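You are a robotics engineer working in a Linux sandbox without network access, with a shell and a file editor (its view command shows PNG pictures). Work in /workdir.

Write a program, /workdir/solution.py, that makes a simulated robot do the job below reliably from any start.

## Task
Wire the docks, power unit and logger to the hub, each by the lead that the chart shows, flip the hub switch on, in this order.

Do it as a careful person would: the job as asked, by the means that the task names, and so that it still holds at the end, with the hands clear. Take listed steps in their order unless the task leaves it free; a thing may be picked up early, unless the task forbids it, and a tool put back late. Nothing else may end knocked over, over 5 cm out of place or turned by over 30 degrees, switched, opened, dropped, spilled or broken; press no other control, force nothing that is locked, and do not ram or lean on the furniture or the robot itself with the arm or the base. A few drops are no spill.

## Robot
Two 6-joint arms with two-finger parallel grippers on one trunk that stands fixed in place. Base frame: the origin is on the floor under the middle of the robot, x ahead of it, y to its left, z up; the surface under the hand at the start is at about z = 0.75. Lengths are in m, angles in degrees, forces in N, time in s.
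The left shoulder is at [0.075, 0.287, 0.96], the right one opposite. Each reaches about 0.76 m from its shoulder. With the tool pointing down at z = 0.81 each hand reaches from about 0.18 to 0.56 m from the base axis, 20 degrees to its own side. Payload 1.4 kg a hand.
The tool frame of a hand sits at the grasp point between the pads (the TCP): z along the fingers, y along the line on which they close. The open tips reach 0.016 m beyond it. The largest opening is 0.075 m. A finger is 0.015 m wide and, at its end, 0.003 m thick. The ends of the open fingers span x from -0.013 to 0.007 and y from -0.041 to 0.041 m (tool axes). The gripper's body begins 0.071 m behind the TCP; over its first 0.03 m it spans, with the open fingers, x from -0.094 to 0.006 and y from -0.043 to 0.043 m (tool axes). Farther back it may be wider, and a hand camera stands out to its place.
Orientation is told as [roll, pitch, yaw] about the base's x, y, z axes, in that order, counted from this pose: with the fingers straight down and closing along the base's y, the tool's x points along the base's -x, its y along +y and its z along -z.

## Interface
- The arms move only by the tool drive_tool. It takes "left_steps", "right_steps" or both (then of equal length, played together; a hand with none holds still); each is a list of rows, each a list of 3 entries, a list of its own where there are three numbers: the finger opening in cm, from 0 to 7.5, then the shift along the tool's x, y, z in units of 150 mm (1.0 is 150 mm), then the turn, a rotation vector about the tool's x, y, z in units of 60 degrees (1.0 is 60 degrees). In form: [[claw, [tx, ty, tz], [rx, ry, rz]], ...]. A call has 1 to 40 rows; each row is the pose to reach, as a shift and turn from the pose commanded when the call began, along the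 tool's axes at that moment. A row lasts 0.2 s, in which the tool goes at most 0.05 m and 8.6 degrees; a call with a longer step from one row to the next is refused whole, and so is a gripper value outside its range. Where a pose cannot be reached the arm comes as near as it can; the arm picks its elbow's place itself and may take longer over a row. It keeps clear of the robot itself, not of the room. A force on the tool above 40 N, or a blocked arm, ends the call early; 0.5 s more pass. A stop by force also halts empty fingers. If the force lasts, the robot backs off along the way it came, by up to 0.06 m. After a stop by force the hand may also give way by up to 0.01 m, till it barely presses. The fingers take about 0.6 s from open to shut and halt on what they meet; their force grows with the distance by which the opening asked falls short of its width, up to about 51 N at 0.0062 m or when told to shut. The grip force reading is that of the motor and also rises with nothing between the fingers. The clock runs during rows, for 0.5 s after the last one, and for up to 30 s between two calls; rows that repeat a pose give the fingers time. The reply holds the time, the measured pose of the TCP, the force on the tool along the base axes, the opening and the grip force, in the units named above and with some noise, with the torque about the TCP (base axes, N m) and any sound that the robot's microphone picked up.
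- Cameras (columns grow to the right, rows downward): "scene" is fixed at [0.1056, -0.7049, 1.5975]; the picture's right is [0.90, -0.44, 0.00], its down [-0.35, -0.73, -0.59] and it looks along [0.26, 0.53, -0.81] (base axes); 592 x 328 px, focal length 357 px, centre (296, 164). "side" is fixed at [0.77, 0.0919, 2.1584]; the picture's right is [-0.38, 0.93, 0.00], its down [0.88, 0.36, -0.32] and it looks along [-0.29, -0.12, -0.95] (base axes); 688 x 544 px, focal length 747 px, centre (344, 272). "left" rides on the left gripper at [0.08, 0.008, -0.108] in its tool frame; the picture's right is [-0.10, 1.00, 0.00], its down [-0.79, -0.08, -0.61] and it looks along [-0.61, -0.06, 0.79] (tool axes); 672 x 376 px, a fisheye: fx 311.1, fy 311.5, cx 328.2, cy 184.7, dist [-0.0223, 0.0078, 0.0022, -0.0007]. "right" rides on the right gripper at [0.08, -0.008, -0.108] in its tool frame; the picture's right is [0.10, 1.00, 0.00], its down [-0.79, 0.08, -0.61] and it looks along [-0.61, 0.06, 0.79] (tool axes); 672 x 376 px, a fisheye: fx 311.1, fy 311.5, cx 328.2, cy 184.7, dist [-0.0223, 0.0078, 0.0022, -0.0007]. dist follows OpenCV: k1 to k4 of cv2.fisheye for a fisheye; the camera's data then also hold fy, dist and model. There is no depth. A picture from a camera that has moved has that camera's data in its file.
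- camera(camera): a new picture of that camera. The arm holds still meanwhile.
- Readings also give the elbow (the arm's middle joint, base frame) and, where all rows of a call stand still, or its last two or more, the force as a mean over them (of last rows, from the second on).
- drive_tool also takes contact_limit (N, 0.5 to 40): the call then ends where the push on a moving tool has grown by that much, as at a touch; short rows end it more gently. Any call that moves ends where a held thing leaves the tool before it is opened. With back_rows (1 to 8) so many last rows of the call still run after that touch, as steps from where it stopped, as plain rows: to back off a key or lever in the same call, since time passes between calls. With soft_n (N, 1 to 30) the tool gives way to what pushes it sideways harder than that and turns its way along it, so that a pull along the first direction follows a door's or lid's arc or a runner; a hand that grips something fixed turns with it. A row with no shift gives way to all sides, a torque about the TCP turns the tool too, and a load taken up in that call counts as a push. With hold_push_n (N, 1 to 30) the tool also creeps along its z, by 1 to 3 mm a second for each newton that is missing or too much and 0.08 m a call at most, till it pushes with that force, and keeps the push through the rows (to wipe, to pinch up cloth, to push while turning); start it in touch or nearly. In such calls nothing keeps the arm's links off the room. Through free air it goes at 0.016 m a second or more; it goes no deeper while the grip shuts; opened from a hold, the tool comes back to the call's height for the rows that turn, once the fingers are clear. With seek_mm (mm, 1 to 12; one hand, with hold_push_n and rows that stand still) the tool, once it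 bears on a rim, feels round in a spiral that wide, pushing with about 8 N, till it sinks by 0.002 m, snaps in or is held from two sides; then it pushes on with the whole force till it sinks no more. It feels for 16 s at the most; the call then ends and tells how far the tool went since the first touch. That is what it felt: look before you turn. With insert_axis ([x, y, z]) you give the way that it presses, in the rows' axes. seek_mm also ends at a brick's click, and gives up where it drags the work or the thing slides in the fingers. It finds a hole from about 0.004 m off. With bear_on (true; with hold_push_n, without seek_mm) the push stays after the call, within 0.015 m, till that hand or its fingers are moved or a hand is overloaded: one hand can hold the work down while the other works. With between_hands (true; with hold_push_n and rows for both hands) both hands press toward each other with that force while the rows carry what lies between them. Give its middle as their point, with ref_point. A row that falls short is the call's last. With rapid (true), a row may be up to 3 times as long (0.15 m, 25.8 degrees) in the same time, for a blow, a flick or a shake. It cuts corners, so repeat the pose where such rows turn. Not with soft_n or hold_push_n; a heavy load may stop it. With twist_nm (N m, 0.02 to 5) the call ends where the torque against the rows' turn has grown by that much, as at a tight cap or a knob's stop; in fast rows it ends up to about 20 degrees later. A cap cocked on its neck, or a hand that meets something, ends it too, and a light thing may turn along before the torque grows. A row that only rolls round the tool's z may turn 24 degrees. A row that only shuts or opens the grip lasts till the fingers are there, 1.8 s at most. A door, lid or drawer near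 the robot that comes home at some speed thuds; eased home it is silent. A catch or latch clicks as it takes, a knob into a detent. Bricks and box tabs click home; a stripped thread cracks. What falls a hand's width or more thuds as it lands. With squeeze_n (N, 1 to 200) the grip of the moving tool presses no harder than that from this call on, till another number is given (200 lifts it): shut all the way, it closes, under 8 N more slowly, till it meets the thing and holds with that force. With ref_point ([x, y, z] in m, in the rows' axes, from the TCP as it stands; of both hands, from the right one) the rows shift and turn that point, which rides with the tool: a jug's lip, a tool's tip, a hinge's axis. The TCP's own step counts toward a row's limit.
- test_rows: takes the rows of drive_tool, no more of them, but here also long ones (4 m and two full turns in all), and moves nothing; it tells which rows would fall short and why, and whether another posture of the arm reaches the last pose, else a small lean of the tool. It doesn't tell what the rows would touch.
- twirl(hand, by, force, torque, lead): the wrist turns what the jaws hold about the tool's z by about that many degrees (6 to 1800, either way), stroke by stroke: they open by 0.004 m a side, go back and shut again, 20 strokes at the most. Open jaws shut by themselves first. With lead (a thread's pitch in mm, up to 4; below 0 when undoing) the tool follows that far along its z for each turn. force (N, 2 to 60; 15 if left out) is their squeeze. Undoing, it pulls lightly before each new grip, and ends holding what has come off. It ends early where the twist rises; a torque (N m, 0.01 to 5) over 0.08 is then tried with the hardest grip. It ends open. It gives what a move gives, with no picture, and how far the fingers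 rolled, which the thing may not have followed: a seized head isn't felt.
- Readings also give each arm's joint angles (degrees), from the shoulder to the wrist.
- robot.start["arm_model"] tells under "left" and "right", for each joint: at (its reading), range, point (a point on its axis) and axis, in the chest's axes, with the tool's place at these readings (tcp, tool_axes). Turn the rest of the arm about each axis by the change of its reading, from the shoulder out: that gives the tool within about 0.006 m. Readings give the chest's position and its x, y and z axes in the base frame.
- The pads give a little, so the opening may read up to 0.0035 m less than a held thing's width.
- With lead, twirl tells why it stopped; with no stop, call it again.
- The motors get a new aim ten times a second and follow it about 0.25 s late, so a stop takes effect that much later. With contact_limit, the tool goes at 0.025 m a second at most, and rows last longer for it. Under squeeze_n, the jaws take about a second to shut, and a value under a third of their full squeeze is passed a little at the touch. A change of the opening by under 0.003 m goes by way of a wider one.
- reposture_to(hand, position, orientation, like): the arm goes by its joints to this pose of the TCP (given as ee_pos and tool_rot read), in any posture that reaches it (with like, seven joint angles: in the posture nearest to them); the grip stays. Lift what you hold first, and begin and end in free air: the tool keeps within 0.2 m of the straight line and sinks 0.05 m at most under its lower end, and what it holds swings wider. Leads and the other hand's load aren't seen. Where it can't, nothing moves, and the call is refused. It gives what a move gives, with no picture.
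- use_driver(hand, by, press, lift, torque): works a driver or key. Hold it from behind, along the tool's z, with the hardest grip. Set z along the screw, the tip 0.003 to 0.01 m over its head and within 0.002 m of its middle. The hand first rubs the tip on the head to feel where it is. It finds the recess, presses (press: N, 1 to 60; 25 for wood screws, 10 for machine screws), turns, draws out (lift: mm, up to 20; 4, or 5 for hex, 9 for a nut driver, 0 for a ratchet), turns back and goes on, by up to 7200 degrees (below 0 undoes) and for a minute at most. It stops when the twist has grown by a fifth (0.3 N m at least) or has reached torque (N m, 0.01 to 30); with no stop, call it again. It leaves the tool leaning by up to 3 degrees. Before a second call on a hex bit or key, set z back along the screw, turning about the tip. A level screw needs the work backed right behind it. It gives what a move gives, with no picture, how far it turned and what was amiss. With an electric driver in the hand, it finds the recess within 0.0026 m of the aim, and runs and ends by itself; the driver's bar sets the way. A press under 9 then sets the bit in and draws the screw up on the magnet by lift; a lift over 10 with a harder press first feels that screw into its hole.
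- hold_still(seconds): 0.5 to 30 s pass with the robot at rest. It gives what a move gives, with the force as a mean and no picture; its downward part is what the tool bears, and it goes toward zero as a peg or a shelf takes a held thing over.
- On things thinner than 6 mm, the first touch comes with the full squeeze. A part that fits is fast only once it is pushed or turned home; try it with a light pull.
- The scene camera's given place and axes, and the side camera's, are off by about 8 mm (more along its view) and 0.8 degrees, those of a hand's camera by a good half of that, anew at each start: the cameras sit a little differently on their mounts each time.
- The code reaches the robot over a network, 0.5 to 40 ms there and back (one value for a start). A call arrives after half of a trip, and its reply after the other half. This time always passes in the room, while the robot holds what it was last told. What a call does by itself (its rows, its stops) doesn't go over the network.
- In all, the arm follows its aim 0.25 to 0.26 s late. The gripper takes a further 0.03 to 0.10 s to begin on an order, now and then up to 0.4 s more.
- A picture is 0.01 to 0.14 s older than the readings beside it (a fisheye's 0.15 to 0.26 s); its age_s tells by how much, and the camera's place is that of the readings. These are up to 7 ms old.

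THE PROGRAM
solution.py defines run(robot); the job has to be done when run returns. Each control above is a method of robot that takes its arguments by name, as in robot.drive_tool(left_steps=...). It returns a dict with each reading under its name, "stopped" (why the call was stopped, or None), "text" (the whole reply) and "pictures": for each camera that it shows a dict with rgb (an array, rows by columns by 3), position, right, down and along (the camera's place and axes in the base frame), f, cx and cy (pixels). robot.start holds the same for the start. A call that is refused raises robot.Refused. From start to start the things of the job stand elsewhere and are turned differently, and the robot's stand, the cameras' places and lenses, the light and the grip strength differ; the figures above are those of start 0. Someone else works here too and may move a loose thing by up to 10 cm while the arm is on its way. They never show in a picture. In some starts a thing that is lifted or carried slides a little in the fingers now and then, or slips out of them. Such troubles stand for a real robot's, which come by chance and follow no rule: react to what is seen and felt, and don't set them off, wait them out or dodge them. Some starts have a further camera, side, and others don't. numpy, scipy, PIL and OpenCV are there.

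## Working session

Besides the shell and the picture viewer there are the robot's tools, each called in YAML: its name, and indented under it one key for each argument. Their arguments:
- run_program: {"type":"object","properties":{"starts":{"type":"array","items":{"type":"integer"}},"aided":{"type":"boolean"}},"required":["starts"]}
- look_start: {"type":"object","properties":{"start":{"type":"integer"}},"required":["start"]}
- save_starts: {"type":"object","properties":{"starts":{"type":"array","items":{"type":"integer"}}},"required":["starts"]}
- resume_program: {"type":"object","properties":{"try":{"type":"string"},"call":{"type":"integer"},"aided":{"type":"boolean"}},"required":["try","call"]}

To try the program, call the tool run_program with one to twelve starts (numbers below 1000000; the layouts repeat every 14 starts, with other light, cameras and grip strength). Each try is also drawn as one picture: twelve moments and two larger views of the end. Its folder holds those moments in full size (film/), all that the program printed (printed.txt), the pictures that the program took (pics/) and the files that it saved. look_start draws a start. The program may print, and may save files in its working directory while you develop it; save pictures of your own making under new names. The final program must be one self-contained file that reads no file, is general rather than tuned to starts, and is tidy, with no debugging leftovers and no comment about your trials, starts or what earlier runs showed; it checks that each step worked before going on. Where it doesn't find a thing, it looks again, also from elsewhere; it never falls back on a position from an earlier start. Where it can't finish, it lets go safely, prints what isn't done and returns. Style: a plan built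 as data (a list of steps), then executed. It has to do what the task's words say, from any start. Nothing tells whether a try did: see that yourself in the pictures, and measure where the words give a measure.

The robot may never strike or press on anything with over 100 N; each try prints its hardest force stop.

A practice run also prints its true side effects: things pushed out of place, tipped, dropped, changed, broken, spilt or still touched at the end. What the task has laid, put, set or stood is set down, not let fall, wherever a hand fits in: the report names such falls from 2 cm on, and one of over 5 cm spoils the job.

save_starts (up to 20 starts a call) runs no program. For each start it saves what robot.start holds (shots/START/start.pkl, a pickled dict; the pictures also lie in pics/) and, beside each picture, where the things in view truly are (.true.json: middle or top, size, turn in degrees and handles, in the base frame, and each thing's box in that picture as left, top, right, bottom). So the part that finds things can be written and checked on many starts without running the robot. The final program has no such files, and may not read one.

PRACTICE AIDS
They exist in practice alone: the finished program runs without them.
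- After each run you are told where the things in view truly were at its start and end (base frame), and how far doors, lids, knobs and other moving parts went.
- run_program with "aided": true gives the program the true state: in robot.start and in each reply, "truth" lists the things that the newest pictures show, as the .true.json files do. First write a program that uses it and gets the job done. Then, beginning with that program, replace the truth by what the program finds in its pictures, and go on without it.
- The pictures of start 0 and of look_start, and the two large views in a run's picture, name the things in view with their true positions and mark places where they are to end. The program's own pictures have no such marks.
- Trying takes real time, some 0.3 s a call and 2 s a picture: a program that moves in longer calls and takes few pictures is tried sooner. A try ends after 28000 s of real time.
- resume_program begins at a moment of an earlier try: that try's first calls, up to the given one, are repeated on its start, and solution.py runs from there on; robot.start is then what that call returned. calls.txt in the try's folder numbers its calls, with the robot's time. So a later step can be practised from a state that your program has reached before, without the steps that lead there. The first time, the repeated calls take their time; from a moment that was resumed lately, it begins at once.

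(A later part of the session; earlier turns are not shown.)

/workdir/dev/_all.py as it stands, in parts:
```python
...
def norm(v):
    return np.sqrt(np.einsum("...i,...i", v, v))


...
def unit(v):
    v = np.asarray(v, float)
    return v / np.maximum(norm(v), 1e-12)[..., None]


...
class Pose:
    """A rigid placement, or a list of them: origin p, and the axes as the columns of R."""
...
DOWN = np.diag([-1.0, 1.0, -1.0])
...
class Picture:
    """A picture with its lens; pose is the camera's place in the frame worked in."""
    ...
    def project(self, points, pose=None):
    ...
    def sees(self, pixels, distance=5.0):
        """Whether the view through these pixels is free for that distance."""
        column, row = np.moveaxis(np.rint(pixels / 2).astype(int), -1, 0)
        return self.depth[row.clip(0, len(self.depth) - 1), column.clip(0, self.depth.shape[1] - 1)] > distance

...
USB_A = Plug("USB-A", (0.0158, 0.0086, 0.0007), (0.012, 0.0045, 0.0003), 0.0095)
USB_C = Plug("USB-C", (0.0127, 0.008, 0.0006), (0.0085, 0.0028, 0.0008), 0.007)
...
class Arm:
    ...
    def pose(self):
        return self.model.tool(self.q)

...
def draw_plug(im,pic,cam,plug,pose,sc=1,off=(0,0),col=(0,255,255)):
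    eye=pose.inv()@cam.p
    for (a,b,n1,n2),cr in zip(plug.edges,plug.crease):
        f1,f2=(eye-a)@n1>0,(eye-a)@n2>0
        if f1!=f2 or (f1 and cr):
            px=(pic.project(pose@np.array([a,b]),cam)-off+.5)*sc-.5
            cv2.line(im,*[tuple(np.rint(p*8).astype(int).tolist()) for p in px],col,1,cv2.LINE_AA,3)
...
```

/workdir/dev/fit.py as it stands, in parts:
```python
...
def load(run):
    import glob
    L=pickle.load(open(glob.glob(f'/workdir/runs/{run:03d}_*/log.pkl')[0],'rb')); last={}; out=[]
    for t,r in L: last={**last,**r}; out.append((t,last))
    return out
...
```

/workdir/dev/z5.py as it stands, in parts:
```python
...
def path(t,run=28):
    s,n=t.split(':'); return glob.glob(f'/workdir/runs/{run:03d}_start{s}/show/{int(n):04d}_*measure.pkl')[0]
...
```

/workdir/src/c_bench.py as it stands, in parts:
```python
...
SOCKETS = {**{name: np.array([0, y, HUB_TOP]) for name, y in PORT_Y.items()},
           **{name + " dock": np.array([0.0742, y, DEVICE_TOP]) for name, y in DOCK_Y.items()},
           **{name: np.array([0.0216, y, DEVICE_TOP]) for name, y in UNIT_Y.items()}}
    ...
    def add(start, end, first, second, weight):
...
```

View /workdir/runs/031_start18/film.png

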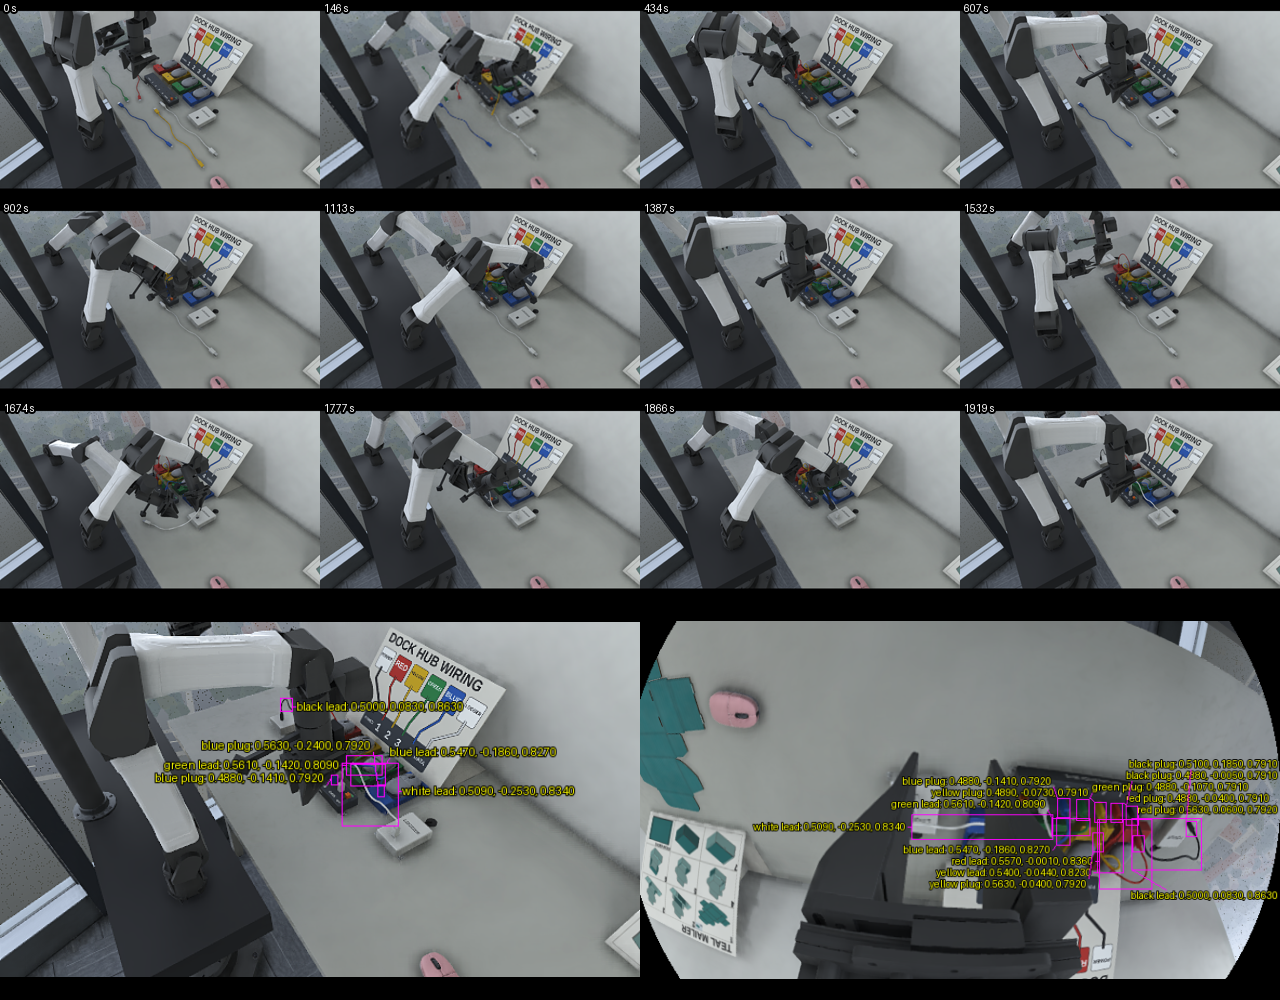

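```bash
cd /workdir/dev; python3 sm.py 31 a 18; cat n.sh; cat gl.py pp.py pk.py so.py; grep -n "heard" ../runs/031_start18/notes.txt | cut -c1-150
```

```text
031_start18
   yellow 2@63 siGHph!h
   yellow yellow dock@136 siGHph!h
   green 3@211 siiGph!h
   green green dock@272 siGHpwhhh!h
   red 1@359 siGp!h
   red red dock@409 siiiiisiiisiiiiissiiiiss[lost 531] STUCK 
   red red dock*@536 UG<pop 552>Oph!h
   red red dock@591 siiGHpwh!h
   blue 4@688 siGHpwh!h
   blue blue dock@771 siiGHHpwpwpwpwpw[miss 971]pwpwpwpwpwh!h
   black POWER@1104 siGp!h
   black POWER@1160 siiisisiisiiiisiisiiiii[lost 1271] STUCK 
   black POWER*@1276 UG<pop 1294>Oph!h
   black POWER@1331 siiiiisiGHph!h
   white DATA@1439 siGOHHpwpwph!h
   white DATA@1593 siGHpwpwpwpwphh!h
   switch@1742 kSk
#!/bin/bash
# n.sh run start from to [exclude]
awk -v a=$3 -v b=$4 '{n=substr($1,2)+0} n>=a&&n<=b' /workdir/runs/$(printf %03d $1)_start$2/notes.txt | sed -E 's/^\[([0-9]+) [0-9]+s\]/\1/; s/  +/ /g; s/\(([-0-9.]+)\)/\1/g' | grep -Ev "${5:-settle|zzzz}" | cut -c1-${6:-190}
# gl.py run start:n ... : glances (the last one at or before n), cropped and enlarged
import sys,glob,cv2,numpy as np,os
ims=[]
for a in sys.argv[2:]:
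    s,n=a.split(':')
    fs=[f for f in sorted(glob.glob(f'/workdir/runs/{int(sys.argv[1]):03d}_start{s}/glance/*.png')) if int(os.path.basename(f)[:4])<=int(n)]
    im=cv2.imread(fs[-1]); im=np.clip(255*(im/255.)**0.75,0,255).astype(np.uint8)
    im=cv2.resize(im[20:320,130:500],None,fx=1.6,fy=1.6,interpolation=cv2.INTER_CUBIC); cv2.putText(im,s+':'+os.path.basename(fs[-1])[:-4],(2,14),0,0.5,(0,255,255),1); ims.append(im)
while len(ims)%3: ims.append(0*ims[0])
cv2.imwrite('/workdir/view/a.png',np.vstack([np.hstack(ims[k:k+3]) for k in range(0,len(ims),3)]))
# pp.py run start:lo-hi ... : hand pictures in these ranges
import sys,glob,cv2,numpy as np,pickle
ims=[]
for a in sys.argv[2:]:
    s,rg=a.split(':'); lo,hi=(map(int,rg.split('-')) if '-' in rg else (int(rg),)*2)
    with open(f'/workdir/runs/{int(sys.argv[1]):03d}_start{s}/log.pkl','rb') as f:
        while True:
            try: n,name,arg,r=pickle.load(f)
            except EOFError: break
            if n>hi: break
            if name=='camera' and lo<=n and arg['camera']!='scene':
                im=r['pictures'][arg['camera']]['rgb'][...,::-1]; im=np.clip(255*(im/255.)**0.7,0,255).astype(np.uint8); im=np.ascontiguousarray(im[:,40:632]); cv2.putText(im,f"{s}:{n} {arg['camera']}",(2,14),0,0.5,(0,255,255),1); ims.append(im)
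while len(ims)%3: ims.append(0*ims[0])
cv2.imwrite('/workdir/view/a.png',np.vstack([np.hstack(ims[k:k+3]) for k in range(0,len(ims),3)]))
import sys,glob,cv2,numpy as np,os
# pk.py run start:n start:n ... : show images by call number
ims=[]
for a in sys.argv[2:]:
    s,n=a.split(':')
    for f in sorted(glob.glob(f'/workdir/runs/{int(sys.argv[1]):03d}_start{s}/show/{int(n):04d}_*.png')):
        im=cv2.imread(f); im=np.clip(255*(im/255.)**0.75,0,255).astype(np.uint8); cv2.putText(im,a,(2,212),0,0.45,(0,255,255),1); ims.append(im)
W=1760; rows=[[]]
for im in ims:
    if sum(i.shape[1] for i in rows[-1])+im.shape[1]>W: rows.append([])
    rows[-1].append(im)
cv2.imwrite('/workdir/view/a.png',np.vstack([cv2.copyMakeBorder(np.hstack(r),0,2,0,W-sum(i.shape[1] for i in r),0) for r in rows]))
# so.py run socket start:n ... : crops about the socket, with the modelled socket and housings
from lib import *
ims=[]
S=SOCKETS[sys.argv[2].replace('_',' ')]; plug=USB_B
for a in sys.argv[3:]:
    s,n=a.split(':')
    for f in sorted(glob.glob(f'/workdir/runs/{int(sys.argv[1]):03d}_start{s}/show/{int(n):04d}_*.pkl')):
        views,name,pose,guess=pickle.load(open(f,'rb')); plug=PLUGS[name]
        for data,cam,depth,behind,args in views:
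            pic=Picture(data); pic.pose=Pose(*cam); half=44; sc=5
            c=np.rint(pic.project(S+0.006*Z)).astype(int); off=c-half
            im=cv2.warpAffine(pic.rgb[...,::-1],np.float32([[sc,0,(-off[0]+.5)*sc-.5],[0,sc,(-off[1]+.5)*sc-.5]]),(2*half*sc,)*2,flags=cv2.INTER_CUBIC)
            im=np.clip(255*(im/np.percentile(im,99))**0.8,0,255).astype(np.uint8)
            w,t=plug.edges[48:,0,0].max(),plug.edges[48:,0,1].max()
            for p in S+np.array([[x*w,y*t,0] for x in(1,-1) for y in (1,-1)]):
                cv2.circle(im,tuple(np.rint((pic.project(p)-off+.5)*sc-.5).astype(int).tolist()),2,(0,255,0),-1)
            P=Pose(*args[2])@Pose(*pose)
            for p in P@np.array([[x*w,y*t,plug.tip[2]] for x in(1,-1) for y in (1,-1)]):
                cv2.circle(im,tuple(np.rint((pic.project(p)-off+.5)*sc-.5).astype(int).tolist()),2,(255,0,255),-1)
            for e in EDGES:
                q=(pic.project(np.array([e[:3]-e[3:6],e[:3]+e[3:6]])+BEVEL*unit(e[6:9]+e[9:12]))-off+.5)*sc-.5
                if np.abs(q).max()<2000: cv2.line(im,*[tuple(np.rint(p).astype(int).tolist()) for p in q],(0,200,255),1)
            cv2.putText(im,a,(2,14),0,0.5,(0,255,255),1); ims.append(im)
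while len(ims)%4: ims.append(0*ims[0])
cv2.imwrite('/workdir/view/a.png',np.vstack([np.hstack(ims[k:k+4]) for k in range(0,len(ims),4)]))
102:[127 187s]    robot: heard: snap
144:[202 326s]    robot: heard: snap
180:[263 424s]    robot: heard: snap
225:[346 586s]    robot: heard: snap
259:[400 685s]    robot: heard: snap
354:[552 875s]    robot: heard: pop
368:[582 960s]    robot: heard: snap
418:[679 1120s]    robot: heard: snap
466:[762 1269s]    robot: heard: snap | stopped in row 2 (left hand): the arm was blocked; the commanded pose is now the measured one
596:[1095 1939s]    robot: heard: snap
630:[1151 2002s]    robot: heard: snap
718:[1294 2141s]    robot: heard: pop
732:[1322 2192s]    robot: heard: snap
795:[1430 2332s]    robot: heard: snap
866:[1582 2554s]    robot: heard: snap
941:[1733 2789s]    robot: heard: snap
```

```bash
cd /workdir/dev; cat > heard.py <<'E'
import sys,pickle,re
with open(f'/workdir/runs/{int(sys.argv[1]):03d}_start{sys.argv[2]}/log.pkl','rb') as f:
    while True:
        try: n,name,arg,r=pickle.load(f)
        except EOFError: break
        for h in re.findall('heard:.*',r['text']): print(n,name,h,end='; ')
print()
E
python3 heard.py 31 18; python3 heard.py 31 19; ./n.sh 31 18 300 360 'settle|way out'; cat > dk.py <<'E'
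# dk.py run start socket from to : crops of a socket from hand pictures that were placed (show pkl)
from lib import *
S=SOCKETS[sys.argv[3].replace('_',' ')]; lo,hi=int(sys.argv[4]),int(sys.argv[5]); ims=[]; seen=set()
plug=USB_C if 'dock' in sys.argv[3] else USB_A
for f in sorted(glob.glob(f'/workdir/runs/{int(sys.argv[1]):03d}_start{sys.argv[2]}/show/*.pkl')):
    n=int(os.path.basename(f)[:4])
    if not lo<=n<=hi: continue
    for data,cam,depth,behind,args in pickle.load(open(f,'rb'))[0]:
        pic=Picture(data); pic.pose=Pose(*cam); pic.depth=depth.astype(np.float32)
        d=norm(S-pic.pose.p); key=tuple(pic.pose.p.round(4))
        if key in seen or d>0.33 or not pic.sees(pic.project(S+np.outer([0.003,0.012,0.024],Z)),d-0.03).all() or abs(unit(S-pic.pose.p)[1])<float(sys.argv[6]): continue
        seen.add(key); half=int(9/d); sc=110/half
        c=np.rint(pic.project(S+0.012*Z)).astype(int); off=c-half
        im=cv2.warpAffine(pic.rgb[...,::-1],np.float32([[sc,0,(-off[0]+.5)*sc-.5],[0,sc,(-off[1]+.5)*sc-.5]]),(220,220),flags=cv2.INTER_CUBIC)
        im=np.clip(255*(im/np.percentile(im,99.5))**0.8,0,255).astype(np.uint8)
        draw_plug(im,pic,pic.pose,plug,Pose(S,DOWN),sc,off,(255,0,255))
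        cv2.putText(im,str(n),(2,14),0,0.5,(0,255,255),1); ims.append(im)
ims=[ims[int(k)] for k in np.linspace(0,len(ims)-1,min(len(ims),24))]
while len(ims)%8: ims.append(0*ims[0])
cv2.imwrite('/workdir/view/a.png',np.vstack([np.hstack(ims[k:k+8]) for k in range(0,len(ims),8)]))
E
cat lib.py; python3 dk.py 31 18 green_dock 340 1800 0.4
```

```text
127 drive_tool heard: snap; 202 drive_tool heard: snap; 263 drive_tool heard: snap; 346 drive_tool heard: snap; 400 drive_tool heard: snap; 552 drive_tool heard: pop; 582 drive_tool heard: snap; 679 drive_tool heard: snap; 762 drive_tool heard: snap; 1095 drive_tool heard: snap; 1151 drive_tool heard: snap; 1294 drive_tool heard: pop; 1322 drive_tool heard: snap; 1430 drive_tool heard: snap; 1582 drive_tool heard: snap; 1733 drive_tool heard: snap; 
129 drive_tool heard: snap; 282 drive_tool heard: snap; 340 drive_tool heard: snap; 468 drive_tool heard: snap; 530 drive_tool heard: snap; 615 drive_tool heard: snap; 702 drive_tool heard: snap; 854 drive_tool heard: snap; 906 drive_tool heard: snap; 981 drive_tool heard: snap; 1298 drive_tool heard: snap; 1400 drive_tool heard: snap; 1439 drive_tool heard: pop; 1672 drive_tool heard: pop; 1802 drive_tool heard: pop; 1811 drive_tool heard: pop; 2570 drive_tool heard: snap; 2677 drive_tool heard: pop; 2735 drive_tool heard: snap; 2742 drive_tool heard: pop; 3252 drive_tool heard: snap; 3344 drive_tool heard: snap; 3441 drive_tool heard: snap; 3561 drive_tool heard: snap; 
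304 measure left 11.7 [-5.6 -0. 1.6] [-0.8 0.8 1.3] slant 109.0 [152, 143] [[0.4, 0.45], [0.47, 0.69]] [(32, 0.82), (0, 0.0)]
304 handover [ inf 12.2 10.5 10.1 10.1 11.1 inf inf inf inf inf inf inf inf inf inf inf inf] 2
314 taken 6.6 [0.2 0.1 0.2]mm [-0. 0.1 -0.3]deg
319 measure right 6.6 [-0.6 0.3 2.1] [-0.8 -1.3 -1.5] slant 34.0 [140, 129] [[0.34, 0.72], [0.51, 0.55]] [(0, 0.0), (25, 0.66)]
319 plan right 0 3.7 start 1.7 seat 2.0 twist 30 68 0 0
319 right travel [ 66.7 -50.1 109.7] 40 1.7 [0. 0.] 0.0
325 watch -5.0 twist -69 [ 0.31 -0.91 -0.25] 0.2
325 left travel [13.7 46.3 99.2] 30 1.1 [0. 0.2] 0.2
330 measure right 6.6 [ 0.6 -0. -0. ] [-0.8 0.5 1.5] slant 34.0 [78, 66, 60, 60, 37] [[-0.38, 0.59], [0.46, 0.65]] [(59, 0.66), (45, 0.63)]
330 aim [0.0002, 0.0002] (array([-0.25, 0.5 ]), 0.5127417) (array([-0.75, -0.25]), 0.17120399) refit [-1.2 0.3 0.3] off [-1.5 1.6 13. ]
336 press [-0.5 0.3 -3.2] False [-0.6, 0.1, 7.6]
338 wiggle [-0.1 -0.8 -4.5] False [0.4, 0.7, 8.7]
340 home 10 [-1. -0.6 -6. ] False [-0.6, -0.3, 11.0]
342 home 14 [-2.7 -0.4 -9.1] False [-2.1, 0.0, 15.5]
344 home 18 [ -4. -1.9 -10.4] False [-3.0, -0.7, 19.1]
346 robot: heard: snap
346 home 22 [ -6.4 -2.3 -12.9] True [-3.4, -0.7, 22.0]
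353 left travel [-202. 418.8 247.4] 4 1.4 [0. 0.] 0.0
359 ===== 3 wire red
359 ----- red USB-A 1 False
359 right travel [-139.1 5.6 173.7] 0 0.6 [0. 0.] 0.0
import glob,sys,pickle
_src=''.join(open(f).read() for f in sorted(glob.glob('/workdir/src/[a-z]_*.py')))+open('/workdir/src/dbg.py').read()
open('/workdir/dev/_all.py','w').write(_src); exec(compile(_src,'/workdir/dev/_all.py','exec'))
def rundir(n,s='*'): return glob.glob(f'/workdir/runs/{n:03d}_start{s}')[0]
def runlog(n,s='*'):
    with open(rundir(n,s)+'/log.pkl','rb') as f:
        while True:
            try: yield pickle.load(f)
            except EOFError: return
def sheet(ims,cols,name='a'):
    H=max(i.shape[0] for i in ims); W=max(i.shape[1] for i in ims)
    ims=[cv2.copyMakeBorder(i,0,H-i.shape[0],0,W-i.shape[1],0) for i in ims]
    while len(ims)%cols: ims.append(np.zeros_like(ims[0]))
    cv2.imwrite('/workdir/view/'+name+'.png',np.vstack([np.hstack(ims[k:k+cols]) for k in range(0,len(ims),cols)]))
def note(*a): print(*a)
def load_show(f):
    vs,name,pose,guess=pickle.load(open(f,'rb')); views=[]
    for data,pp,depth,behind,(colour,place,origin,slack) in vs:
        p=Picture(data); p.pose=Pose(*pp); p.depth=depth.astype(np.float32); p.behind[colour]=behind
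        views.append(View(p,colour,place,Pose(*origin),slack,"measure" in f))
    return views,PLUGS[name],Pose(*pose),Pose(*guess)
```

View /workdir/view/a.png

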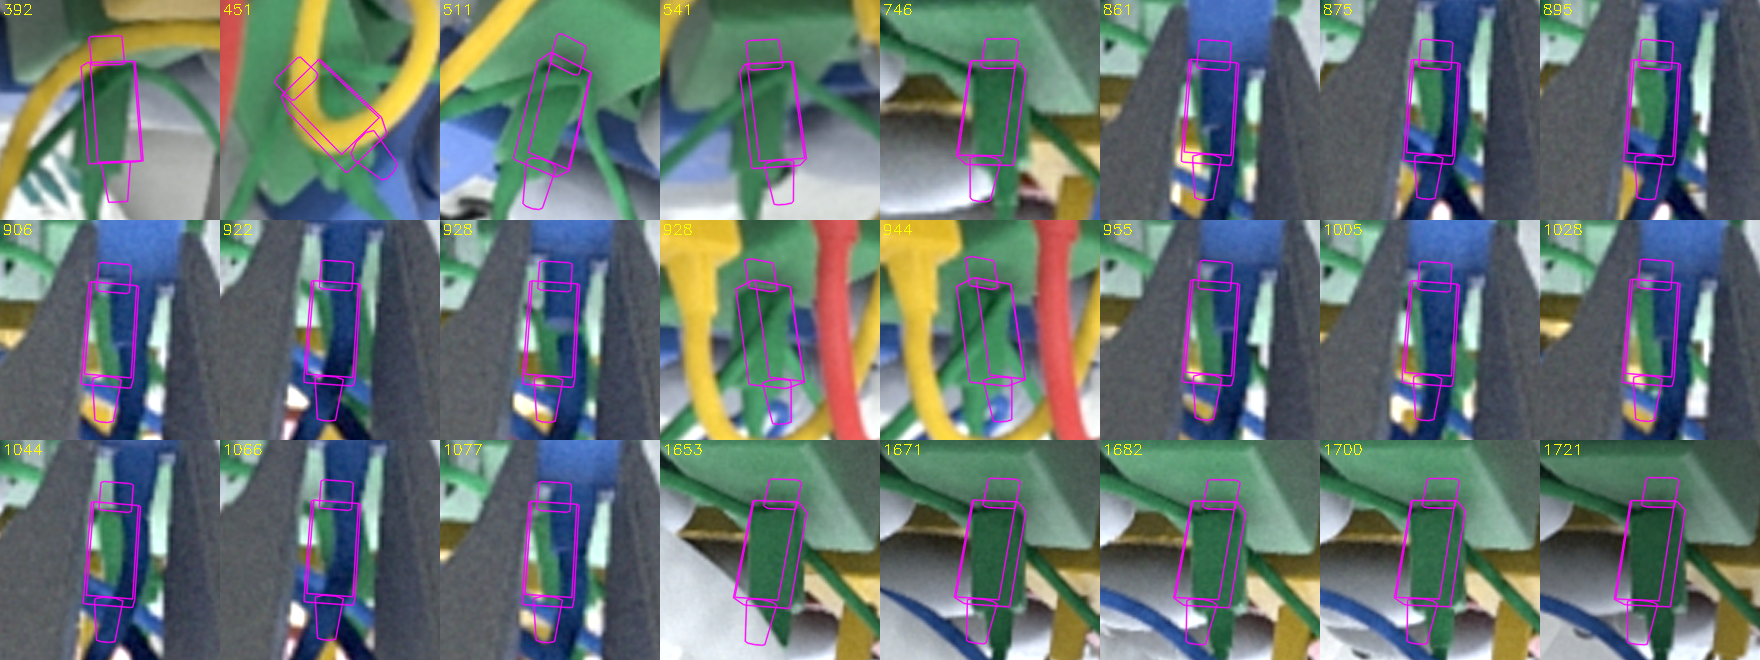

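```bash
cd /workdir/dev; ./n.sh 31 21 822 880 'settle' 230; python3 gl.py 31 21:821 21:860 21:1031 19:1409 19:1433 19:1471
```

```text
822 ===== 5 wire black
822 ----- black barrel POWER False
822 left way out 0 7 [ 38.2 110. ]
824 left travel [-246.2 466.1 250.2] 5 1.5 [0. 0.] 0.0
826 right way out 0 0 [110. 110.]
826 right travel [-154.7 9.7 175.1] 18 0.9 [0. 0.] 0.0
829 search black [-160. 0. 0.] (52, 0.87) [(44, [-53.0, -151.0, 108.0]), (41, [-72.0, 372.0, 5.0]), (35, [-285.0, 116.0, 5.0]), (28, [-32.0, 298.0, 6.0])]
829 right way out 0 0 [110. 110.]
829 right travel [ -22.9 -237.3 80.7] 18 1.5 [0. 0.] 0.0
834 inspect barrel [ 22.8 -237.6 5.5] yaw 97.6 dip -0.6 roll -0.4 [46] [[0.83, 0.48], [0.57, 0.27]] (11, 0.65)
834 right way out 0 0 [110. 110.]
834 right travel [-233.4 -188.4 250.4] 14 1.6 [0. 0.] 0.0
838 left way out 0 0 [110. 110.]
838 left travel [-53.6 384.6 80.9] 27 1.2 [0. 0.] 0.0
841 inspect barrel [-71.4 368.7 5.8] yaw 31.5 dip 1.1 roll 0.1 [160] [[0.88, 0.75], [0.94, 0.67]] (56, 0.85)
841 plan left 0 8.6 start 2.7 seat 1.9 twist 0 111 2 0
841 left way out 0 0 [110. 110.]
841 left travel [-79.5 331.6 72. ] 5 0.5 [0. 0.] 0.0
844 pregrasp [-70.9 369.5 5.7] yaw 31.3 dip 0.4 roll 0.1 [0.97 0.64] grip slant 66.0 [ 1. 0. -14.8] 36.0 roll 12.0
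857 at grasp [-0.2 -0.4 0.9]mm [ 0.1 0. -0.1]deg
858 gap 10.1
860 lay out [ 75.9 127.8 0. ] [-140. 98.6 0. ] -3.0 [ 0.83 0.55 -0.04]
860 left travel [-107.1 129. 311.8] 26 2.6 [0.1 0.6] 0.6
864 no plan 53 0 {(0, 'left'): (inf), (1, 'left'): (inf), (2, 'left'): (inf)}
864 lay down [-100.8 186.1 12.6] yaw -45.1 dip -1.3 roll 0.0 -0.3
864 left travel [-123.5 163.5 80.9] 17 1.3 [0.3 0. ] 0.3
871 robot: heard: thud, thud
871 left way out 0 3 [ 79. 110.]
873 left travel [-141.8 184.8 169.9] 0 0.3 [0. 0.] 0.0
876 search black [-94.3 195.5 0. ] (90, 0.85) [(43, [-247.0, 247.0, 101.0]), (39, [-289.0, 277.0, 6.0]), (38, [-322.0, 314.0, 5.0]), (19, [34.0, -229.0, 6.0])]
876 left way out 0 0 [110. 110.]
876 left travel [-302.1 305.6 86. ] 5 1.1 [0. 0.] 0.0
879 inspect barrel [-247.5 245. 100.4] yaw 103.7 dip 9.0 roll 0.6 [51] [[0.79, 0.42], [-0.0, 0.01]] (86, 0.74)
879 left way out 0 0 [110. 110.]
879 left travel [-228.8 252.6 177.2] 0 0.8 [0. 0.] 0.0
```

View /workdir/view/a.png

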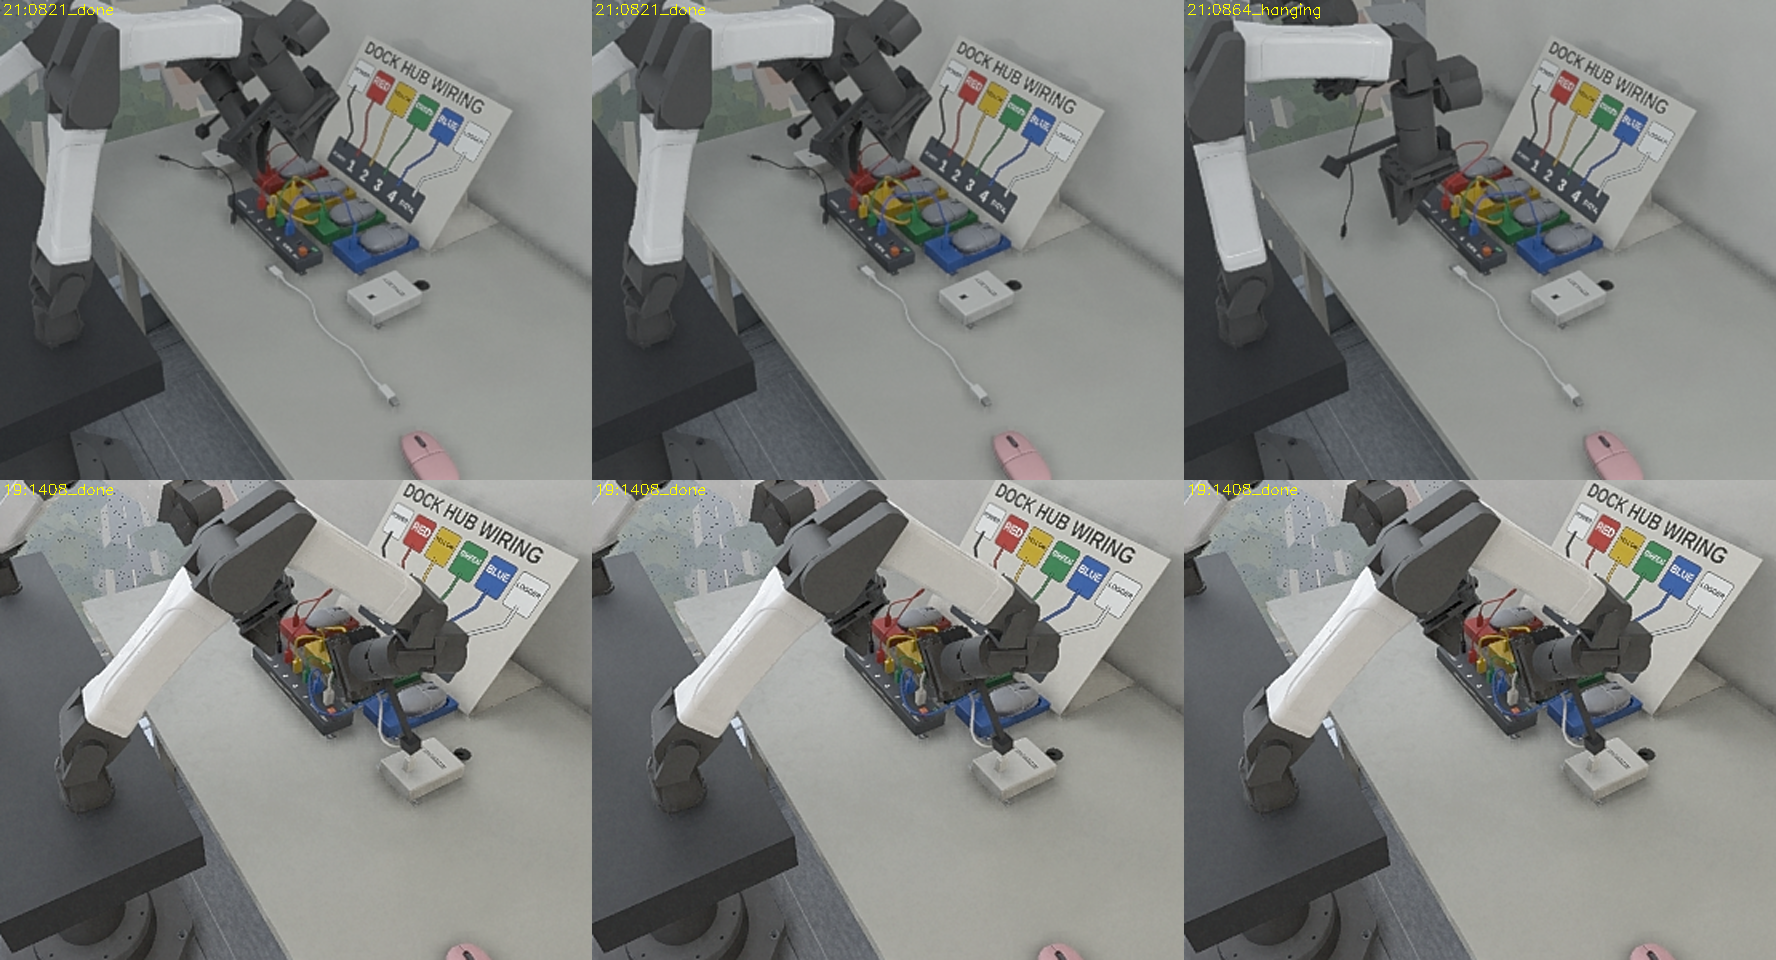

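```bash
cd /workdir/dev; python3 gl.py 31 16:925 16:1056 17:143 17:765 18:532 18:1272; ./n.sh 31 17 63 145 'settle|way out|travel' 200
```

```text
63 ===== 1 wire yellow
63 ----- yellow USB-A 2 False
66 search yellow [-160. 0. 0.] (62, 0.82) [(60, [-254.0, -20.0, 5.0]), (46, [-257.0, -29.0, 4.0]), (29, [-235.0, -346.0, 4.0]), (-13, [-253.0, -71.0, 4.0])]
69 inspect USB-A [-252.6 -17.8 4.7] yaw 3.2 dip -0.8 roll 0.8 [155, 134] [[0.91, 0.64]] (2, 0.25)
72 inspect USB-A [-251.3 -18.6 13.3] yaw 3.6 dip -8.6 roll 51.1 [81, 65] [[0.86, 0.6], [-1.0, 0.36]] (37, 0.79)
75 search yellow [-160. 0. 0.] (79, 0.87) [(57, [-232.0, -14.0, 103.0]), (45, [-241.0, -13.0, 69.0]), (25, [-234.0, -347.0, 4.0])]
78 inspect USB-C [-233.5 -10.3 99.5] yaw 35.8 dip 67.7 roll 21.4 [62, 63] [[0.81, 0.52], [0.0, 0.0]] (43, 0.73)
81 inspect USB-A [-253.5 -20.9 5.7] yaw 5.3 dip -2.8 roll 1.8 [153, 143] [[0.78, 0.6], [0.75, 0.58]] (102, 0.78)
84 search yellow [30. 0. 0.] (29, 0.74) [(45, [-231.0, -22.0, 32.0]), (31, [-236.0, -349.0, 5.0])]
87 inspect USB-A [-165.1 -25.2 106.1] yaw 147.0 dip 36.9 roll 24.1 [47, 47] [[0.54, 0.6], [-0.4, 0.09]] (55, 0.73)
90 inspect USB-C [-235.2 -20.2 29.3] yaw -10.6 dip -17.7 roll 52.0 [49, 51] [[0.79, 0.62], [0.0, 0.0]] (122, 0.81)
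93 inspect USB-A [-253.4 -19.6 6.4] yaw 1.6 dip 2.2 roll 2.3 [179, 168] [[0.73, 0.6], [0.8, 0.61]] (56, 0.78)
96 inspect USB-C [-234.1 -350.8 5.1] yaw -177.1 dip -2.7 roll 1.1 [125, 147] [[0.35, 0.61], [0.91, 0.57]] (39, 0.64)
101 search yellow [-160. 200. 0.] (79, 0.81) [(34, [-250.0, -4.0, 32.0])]
106 search yellow [-160. -200. 0.] (86, 0.86) [(49, [-246.0, -39.0, 45.0]), (33, [-228.0, -326.0, 46.0]), (32, [-232.0, -339.0, 19.0]), (-12, [-250.0, -224.0, 5.0])]
109 inspect USB-A [-253.5 -19.7 10.9] yaw 3.3 dip -0.4 roll 7.1 [200, 174] [[0.6, 0.62], [0.89, 0.63]] (28, 0.67)
112 inspect USB-A [-219.6 -293.8 99.2] yaw -9.4 dip -27.9 roll 60.1 [51, 47] [[0.38, 0.5], [-0.99, 0.57]] (95, 0.82)
115 inspect USB-C [-234.2 -349. 5.4] yaw -177.8 dip 2.3 roll -0.5 [88, 96] [[0.67, 0.61], [0.88, 0.61]] (94, 0.8)
118 search yellow [ 30. 250. 0.] (15, 0.83) []
123 search yellow [ 30. -250. 0.] (15, 0.88) [(35, [-216.0, -342.0, 29.0]), (23, [-247.0, -37.0, 13.0])]
126 inspect USB-A [-234.8 -345.5 13.1] yaw 6.4 dip -30.8 roll 56.2 [118, 110] [[0.31, 0.51], [0.7, 0.44]] (65, 0.71)
129 inspect USB-A [-253.4 -20.1 9.7] yaw 1.9 dip 11.0 roll 16.3 [141, 123] [[0.85, 0.62]] (34, 0.74)
134 search yellow [-160. 360. 0.] (67, 0.74) [(20, [-250.0, 7.0, 30.0])]
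137 inspect USB-A [-253.2 -19.1 10.6] yaw 4.2 dip -9.3 roll 9.6 [163, 141] [[0.05, 0.56], [0.89, 0.64]] (29, 0.83)
142 search yellow [-160. -360. 0.] (106, 0.85) [(17, [-250.0, -54.0, 34.0]), (-11, [-240.0, -317.0, 4.0]), (-24, [-236.0, -302.0, 4.0])]
142 TROUBLE the yellow lead's USB-A plug was not found
```

View /workdir/view/a.png

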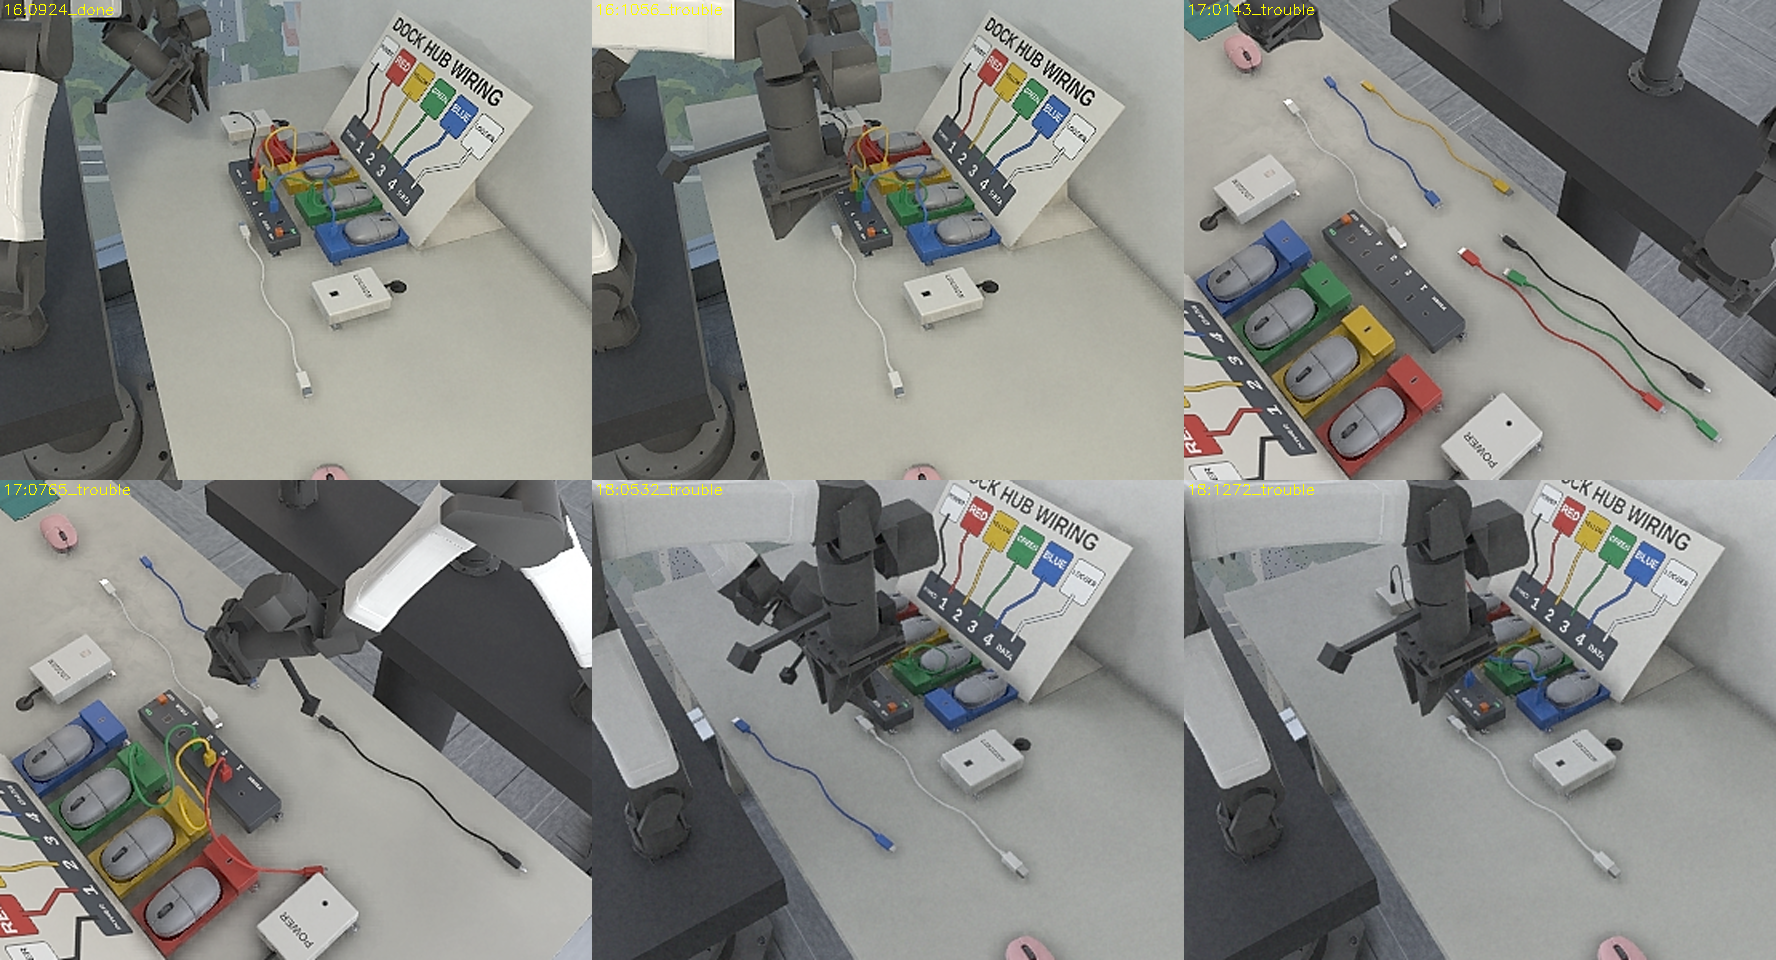

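```bash
cd /workdir/dev; ./n.sh 31 17 143 260 'settle|way out|travel' 160 | head -24; ./n.sh 31 19 1409 1445 'zzz' 200; python3 pp.py 31 17:69-72 17:152-155 19:1413-1443
```

```text
148 search yellow [-160. 0. 0.] (66, 0.88) [(65, [-252.0, -20.0, 5.0]), (28, [-235.0, -347.0, 4.0]), (-18, [-240.0, -122.0, 4.0]), (-25, [-247.0, -82.0, 4.0])]
151 inspect USB-A [-244.5 -24.9 122.3] yaw 97.2 dip 7.0 roll 8.6 [78, 49] [[0.45, 0.4], [-1.0, 0.52]] (41, 0.76)
154 inspect USB-A [-253.9 -20.8 4.6] yaw 3.5 dip -1.1 roll 0.2 [76, 65] [[0.86, 0.63]] (38, 0.81)
157 inspect USB-A [-256.3 -17.1 97.7] yaw 12.3 dip -48.1 roll 26.4 [64, 62] [[0.24, 0.41], [-1.0, 0.4]] (44, 0.79)
160 inspect USB-C [-233.7 -349. 5.3] yaw -174.5 dip 2.2 roll -1.0 [138, 146] [[0.5, 0.57], [0.87, 0.55]] (74, 0.76)
163 search yellow [-160. 0. 0.] (57, 0.79) [(62, [-253.0, -23.0, 19.0]), (56, [-244.0, -28.0, 104.0]), (22, [-233.0, -332.0, 17.0]), (16, [-258.0, -54.0, 4.0])]
166 inspect USB-A [-253.6 -18.7 4.7] yaw 3.7 dip -1.0 roll 0.3 [141, 116] [[0.91, 0.63]] (4, 0.33)
169 search yellow [30. 0. 0.] (20, 0.91) [(43, [-233.0, -23.0, 30.0]), (24, [-213.0, -320.0, 31.0])]
172 inspect USB-A [-160.8 -26.5 109.2] yaw -127.9 dip -29.5 roll 28.1 [57, 54] [[0.47, 0.57], [-0.7, 0.45]] (54, 0.75)
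175 inspect USB-C [-233.6 -21.7 31.6] yaw -11.6 dip -19.5 roll 49.0 [47, 50] [[0.79, 0.62], [0.0, 0.0]] (110, 0.84)
178 inspect USB-A [-254.1 -20.3 9. ] yaw 4.7 dip -5.9 roll 4.6 [177, 163] [[0.72, 0.58], [0.79, 0.61]] (49, 0.75)
181 inspect USB-C [-233.1 -341.9 10.4] yaw 1.4 dip -19.2 roll 70.1 [92, 97] [[0.39, 0.6], [0.67, 0.41]] (47, 0.64)
186 search yellow [-160. 200. 0.] (81, 0.81) [(33, [-250.0, -4.0, 32.0])]
191 search yellow [-160. -200. 0.] (87, 0.87) [(44, [-228.0, -322.0, 51.0]), (43, [-246.0, -43.0, 46.0]), (35, [-226.0, -318.0, 66.0]), (-11, [-250.0, -226.0, 5
194 inspect USB-A [-236. -343.5 12.3] yaw 15.3 dip -29.3 roll 50.7 [110, 106] [[0.5, 0.43], [0.69, 0.42]] (81, 0.72)
197 inspect USB-A [-253.3 -19.2 5.6] yaw 2.5 dip -1.2 roll 1.7 [186, 166] [[0.57, 0.61], [0.84, 0.58]] (34, 0.74)
200 search yellow [ 30. 250. 0.] (15, 0.54) []
203 search yellow [ 30. -250. 0.] (26, 0.9) [(32, [-213.0, -342.0, 29.0])]
206 inspect USB-C [-235.2 -343.5 10.8] yaw 3.3 dip -22.1 roll 66.3 [107, 108] [[0.45, 0.54], [0.75, 0.45]] (88, 0.81)
211 search yellow [-160. 360. 0.] (93, 0.83) []
216 search yellow [-160. -360. 0.] (114, 0.88) [(18, [-251.0, -56.0, 36.0]), (-21, [-237.0, -300.0, 4.0])]
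216 TROUBLE the yellow lead's USB-A plug was not found
219 STUCK the yellow plug did not get into the socket 2
221 ----- yellow USB-A 2 True
1409 ===== 7 switch_on
1409 left way out 0 2 [ 89.4 110. ]
1411 left travel [-203.6 469.7 255. ] 18 2.0 [0. 0.] 0.0
1413 right way out 0 0 [43.5 43.5]
1413 right travel [-34. -93.3 116.1] 37 3.2 [1.7 0.1] 1.7
1416 knob [ -12. -116. 41.] 0.62 (118, 0.78)
1416 slide right 1.6 [ 0.75 -0. -0.66]
1416 right way out 0 6 [ 36.5 110. ]
1418 right travel [ -64.4 -116. 85.4] 30 0.9 [0. 0.] 0.0
1426 right settle [ 0.6 -0.8 1.5] [-1.2 -1.3 -0.3] [-0.6 -0. -0.3] [ 0.21 0.35 0.31 -1.06 0.07 0.25]
1430 right settle [-2. 0.3 -1.5] [-1.2 -0.9 -1.5] [ 0.24 0.27 0.11 -1.25 0.12 0.27]
1433 robot: stopped in row 8 (right hand): the force on the tool passed its limit at 40 N (the readings are from after the stop); the commanded pose is now the measured one
1433 TROUBLE stopped in row 8 (right hand): the force on the tool passed its limit at 40 N (the readings are from after the stop); the commanded pose is now the measured one
1437 right way out 0 5 [ 54.8 110. ]
1439 robot: heard: pop
1439 right travel [ -31.1 -106.4 114.7] 0 0.5 [0. 0.] 0.0
1442 knob [ 0. -116. 41.] 0.23 (113, 0.8)
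1442 TROUBLE the switch was not seen
1444 right way out 0 6 [ 33.5 110. ]
```

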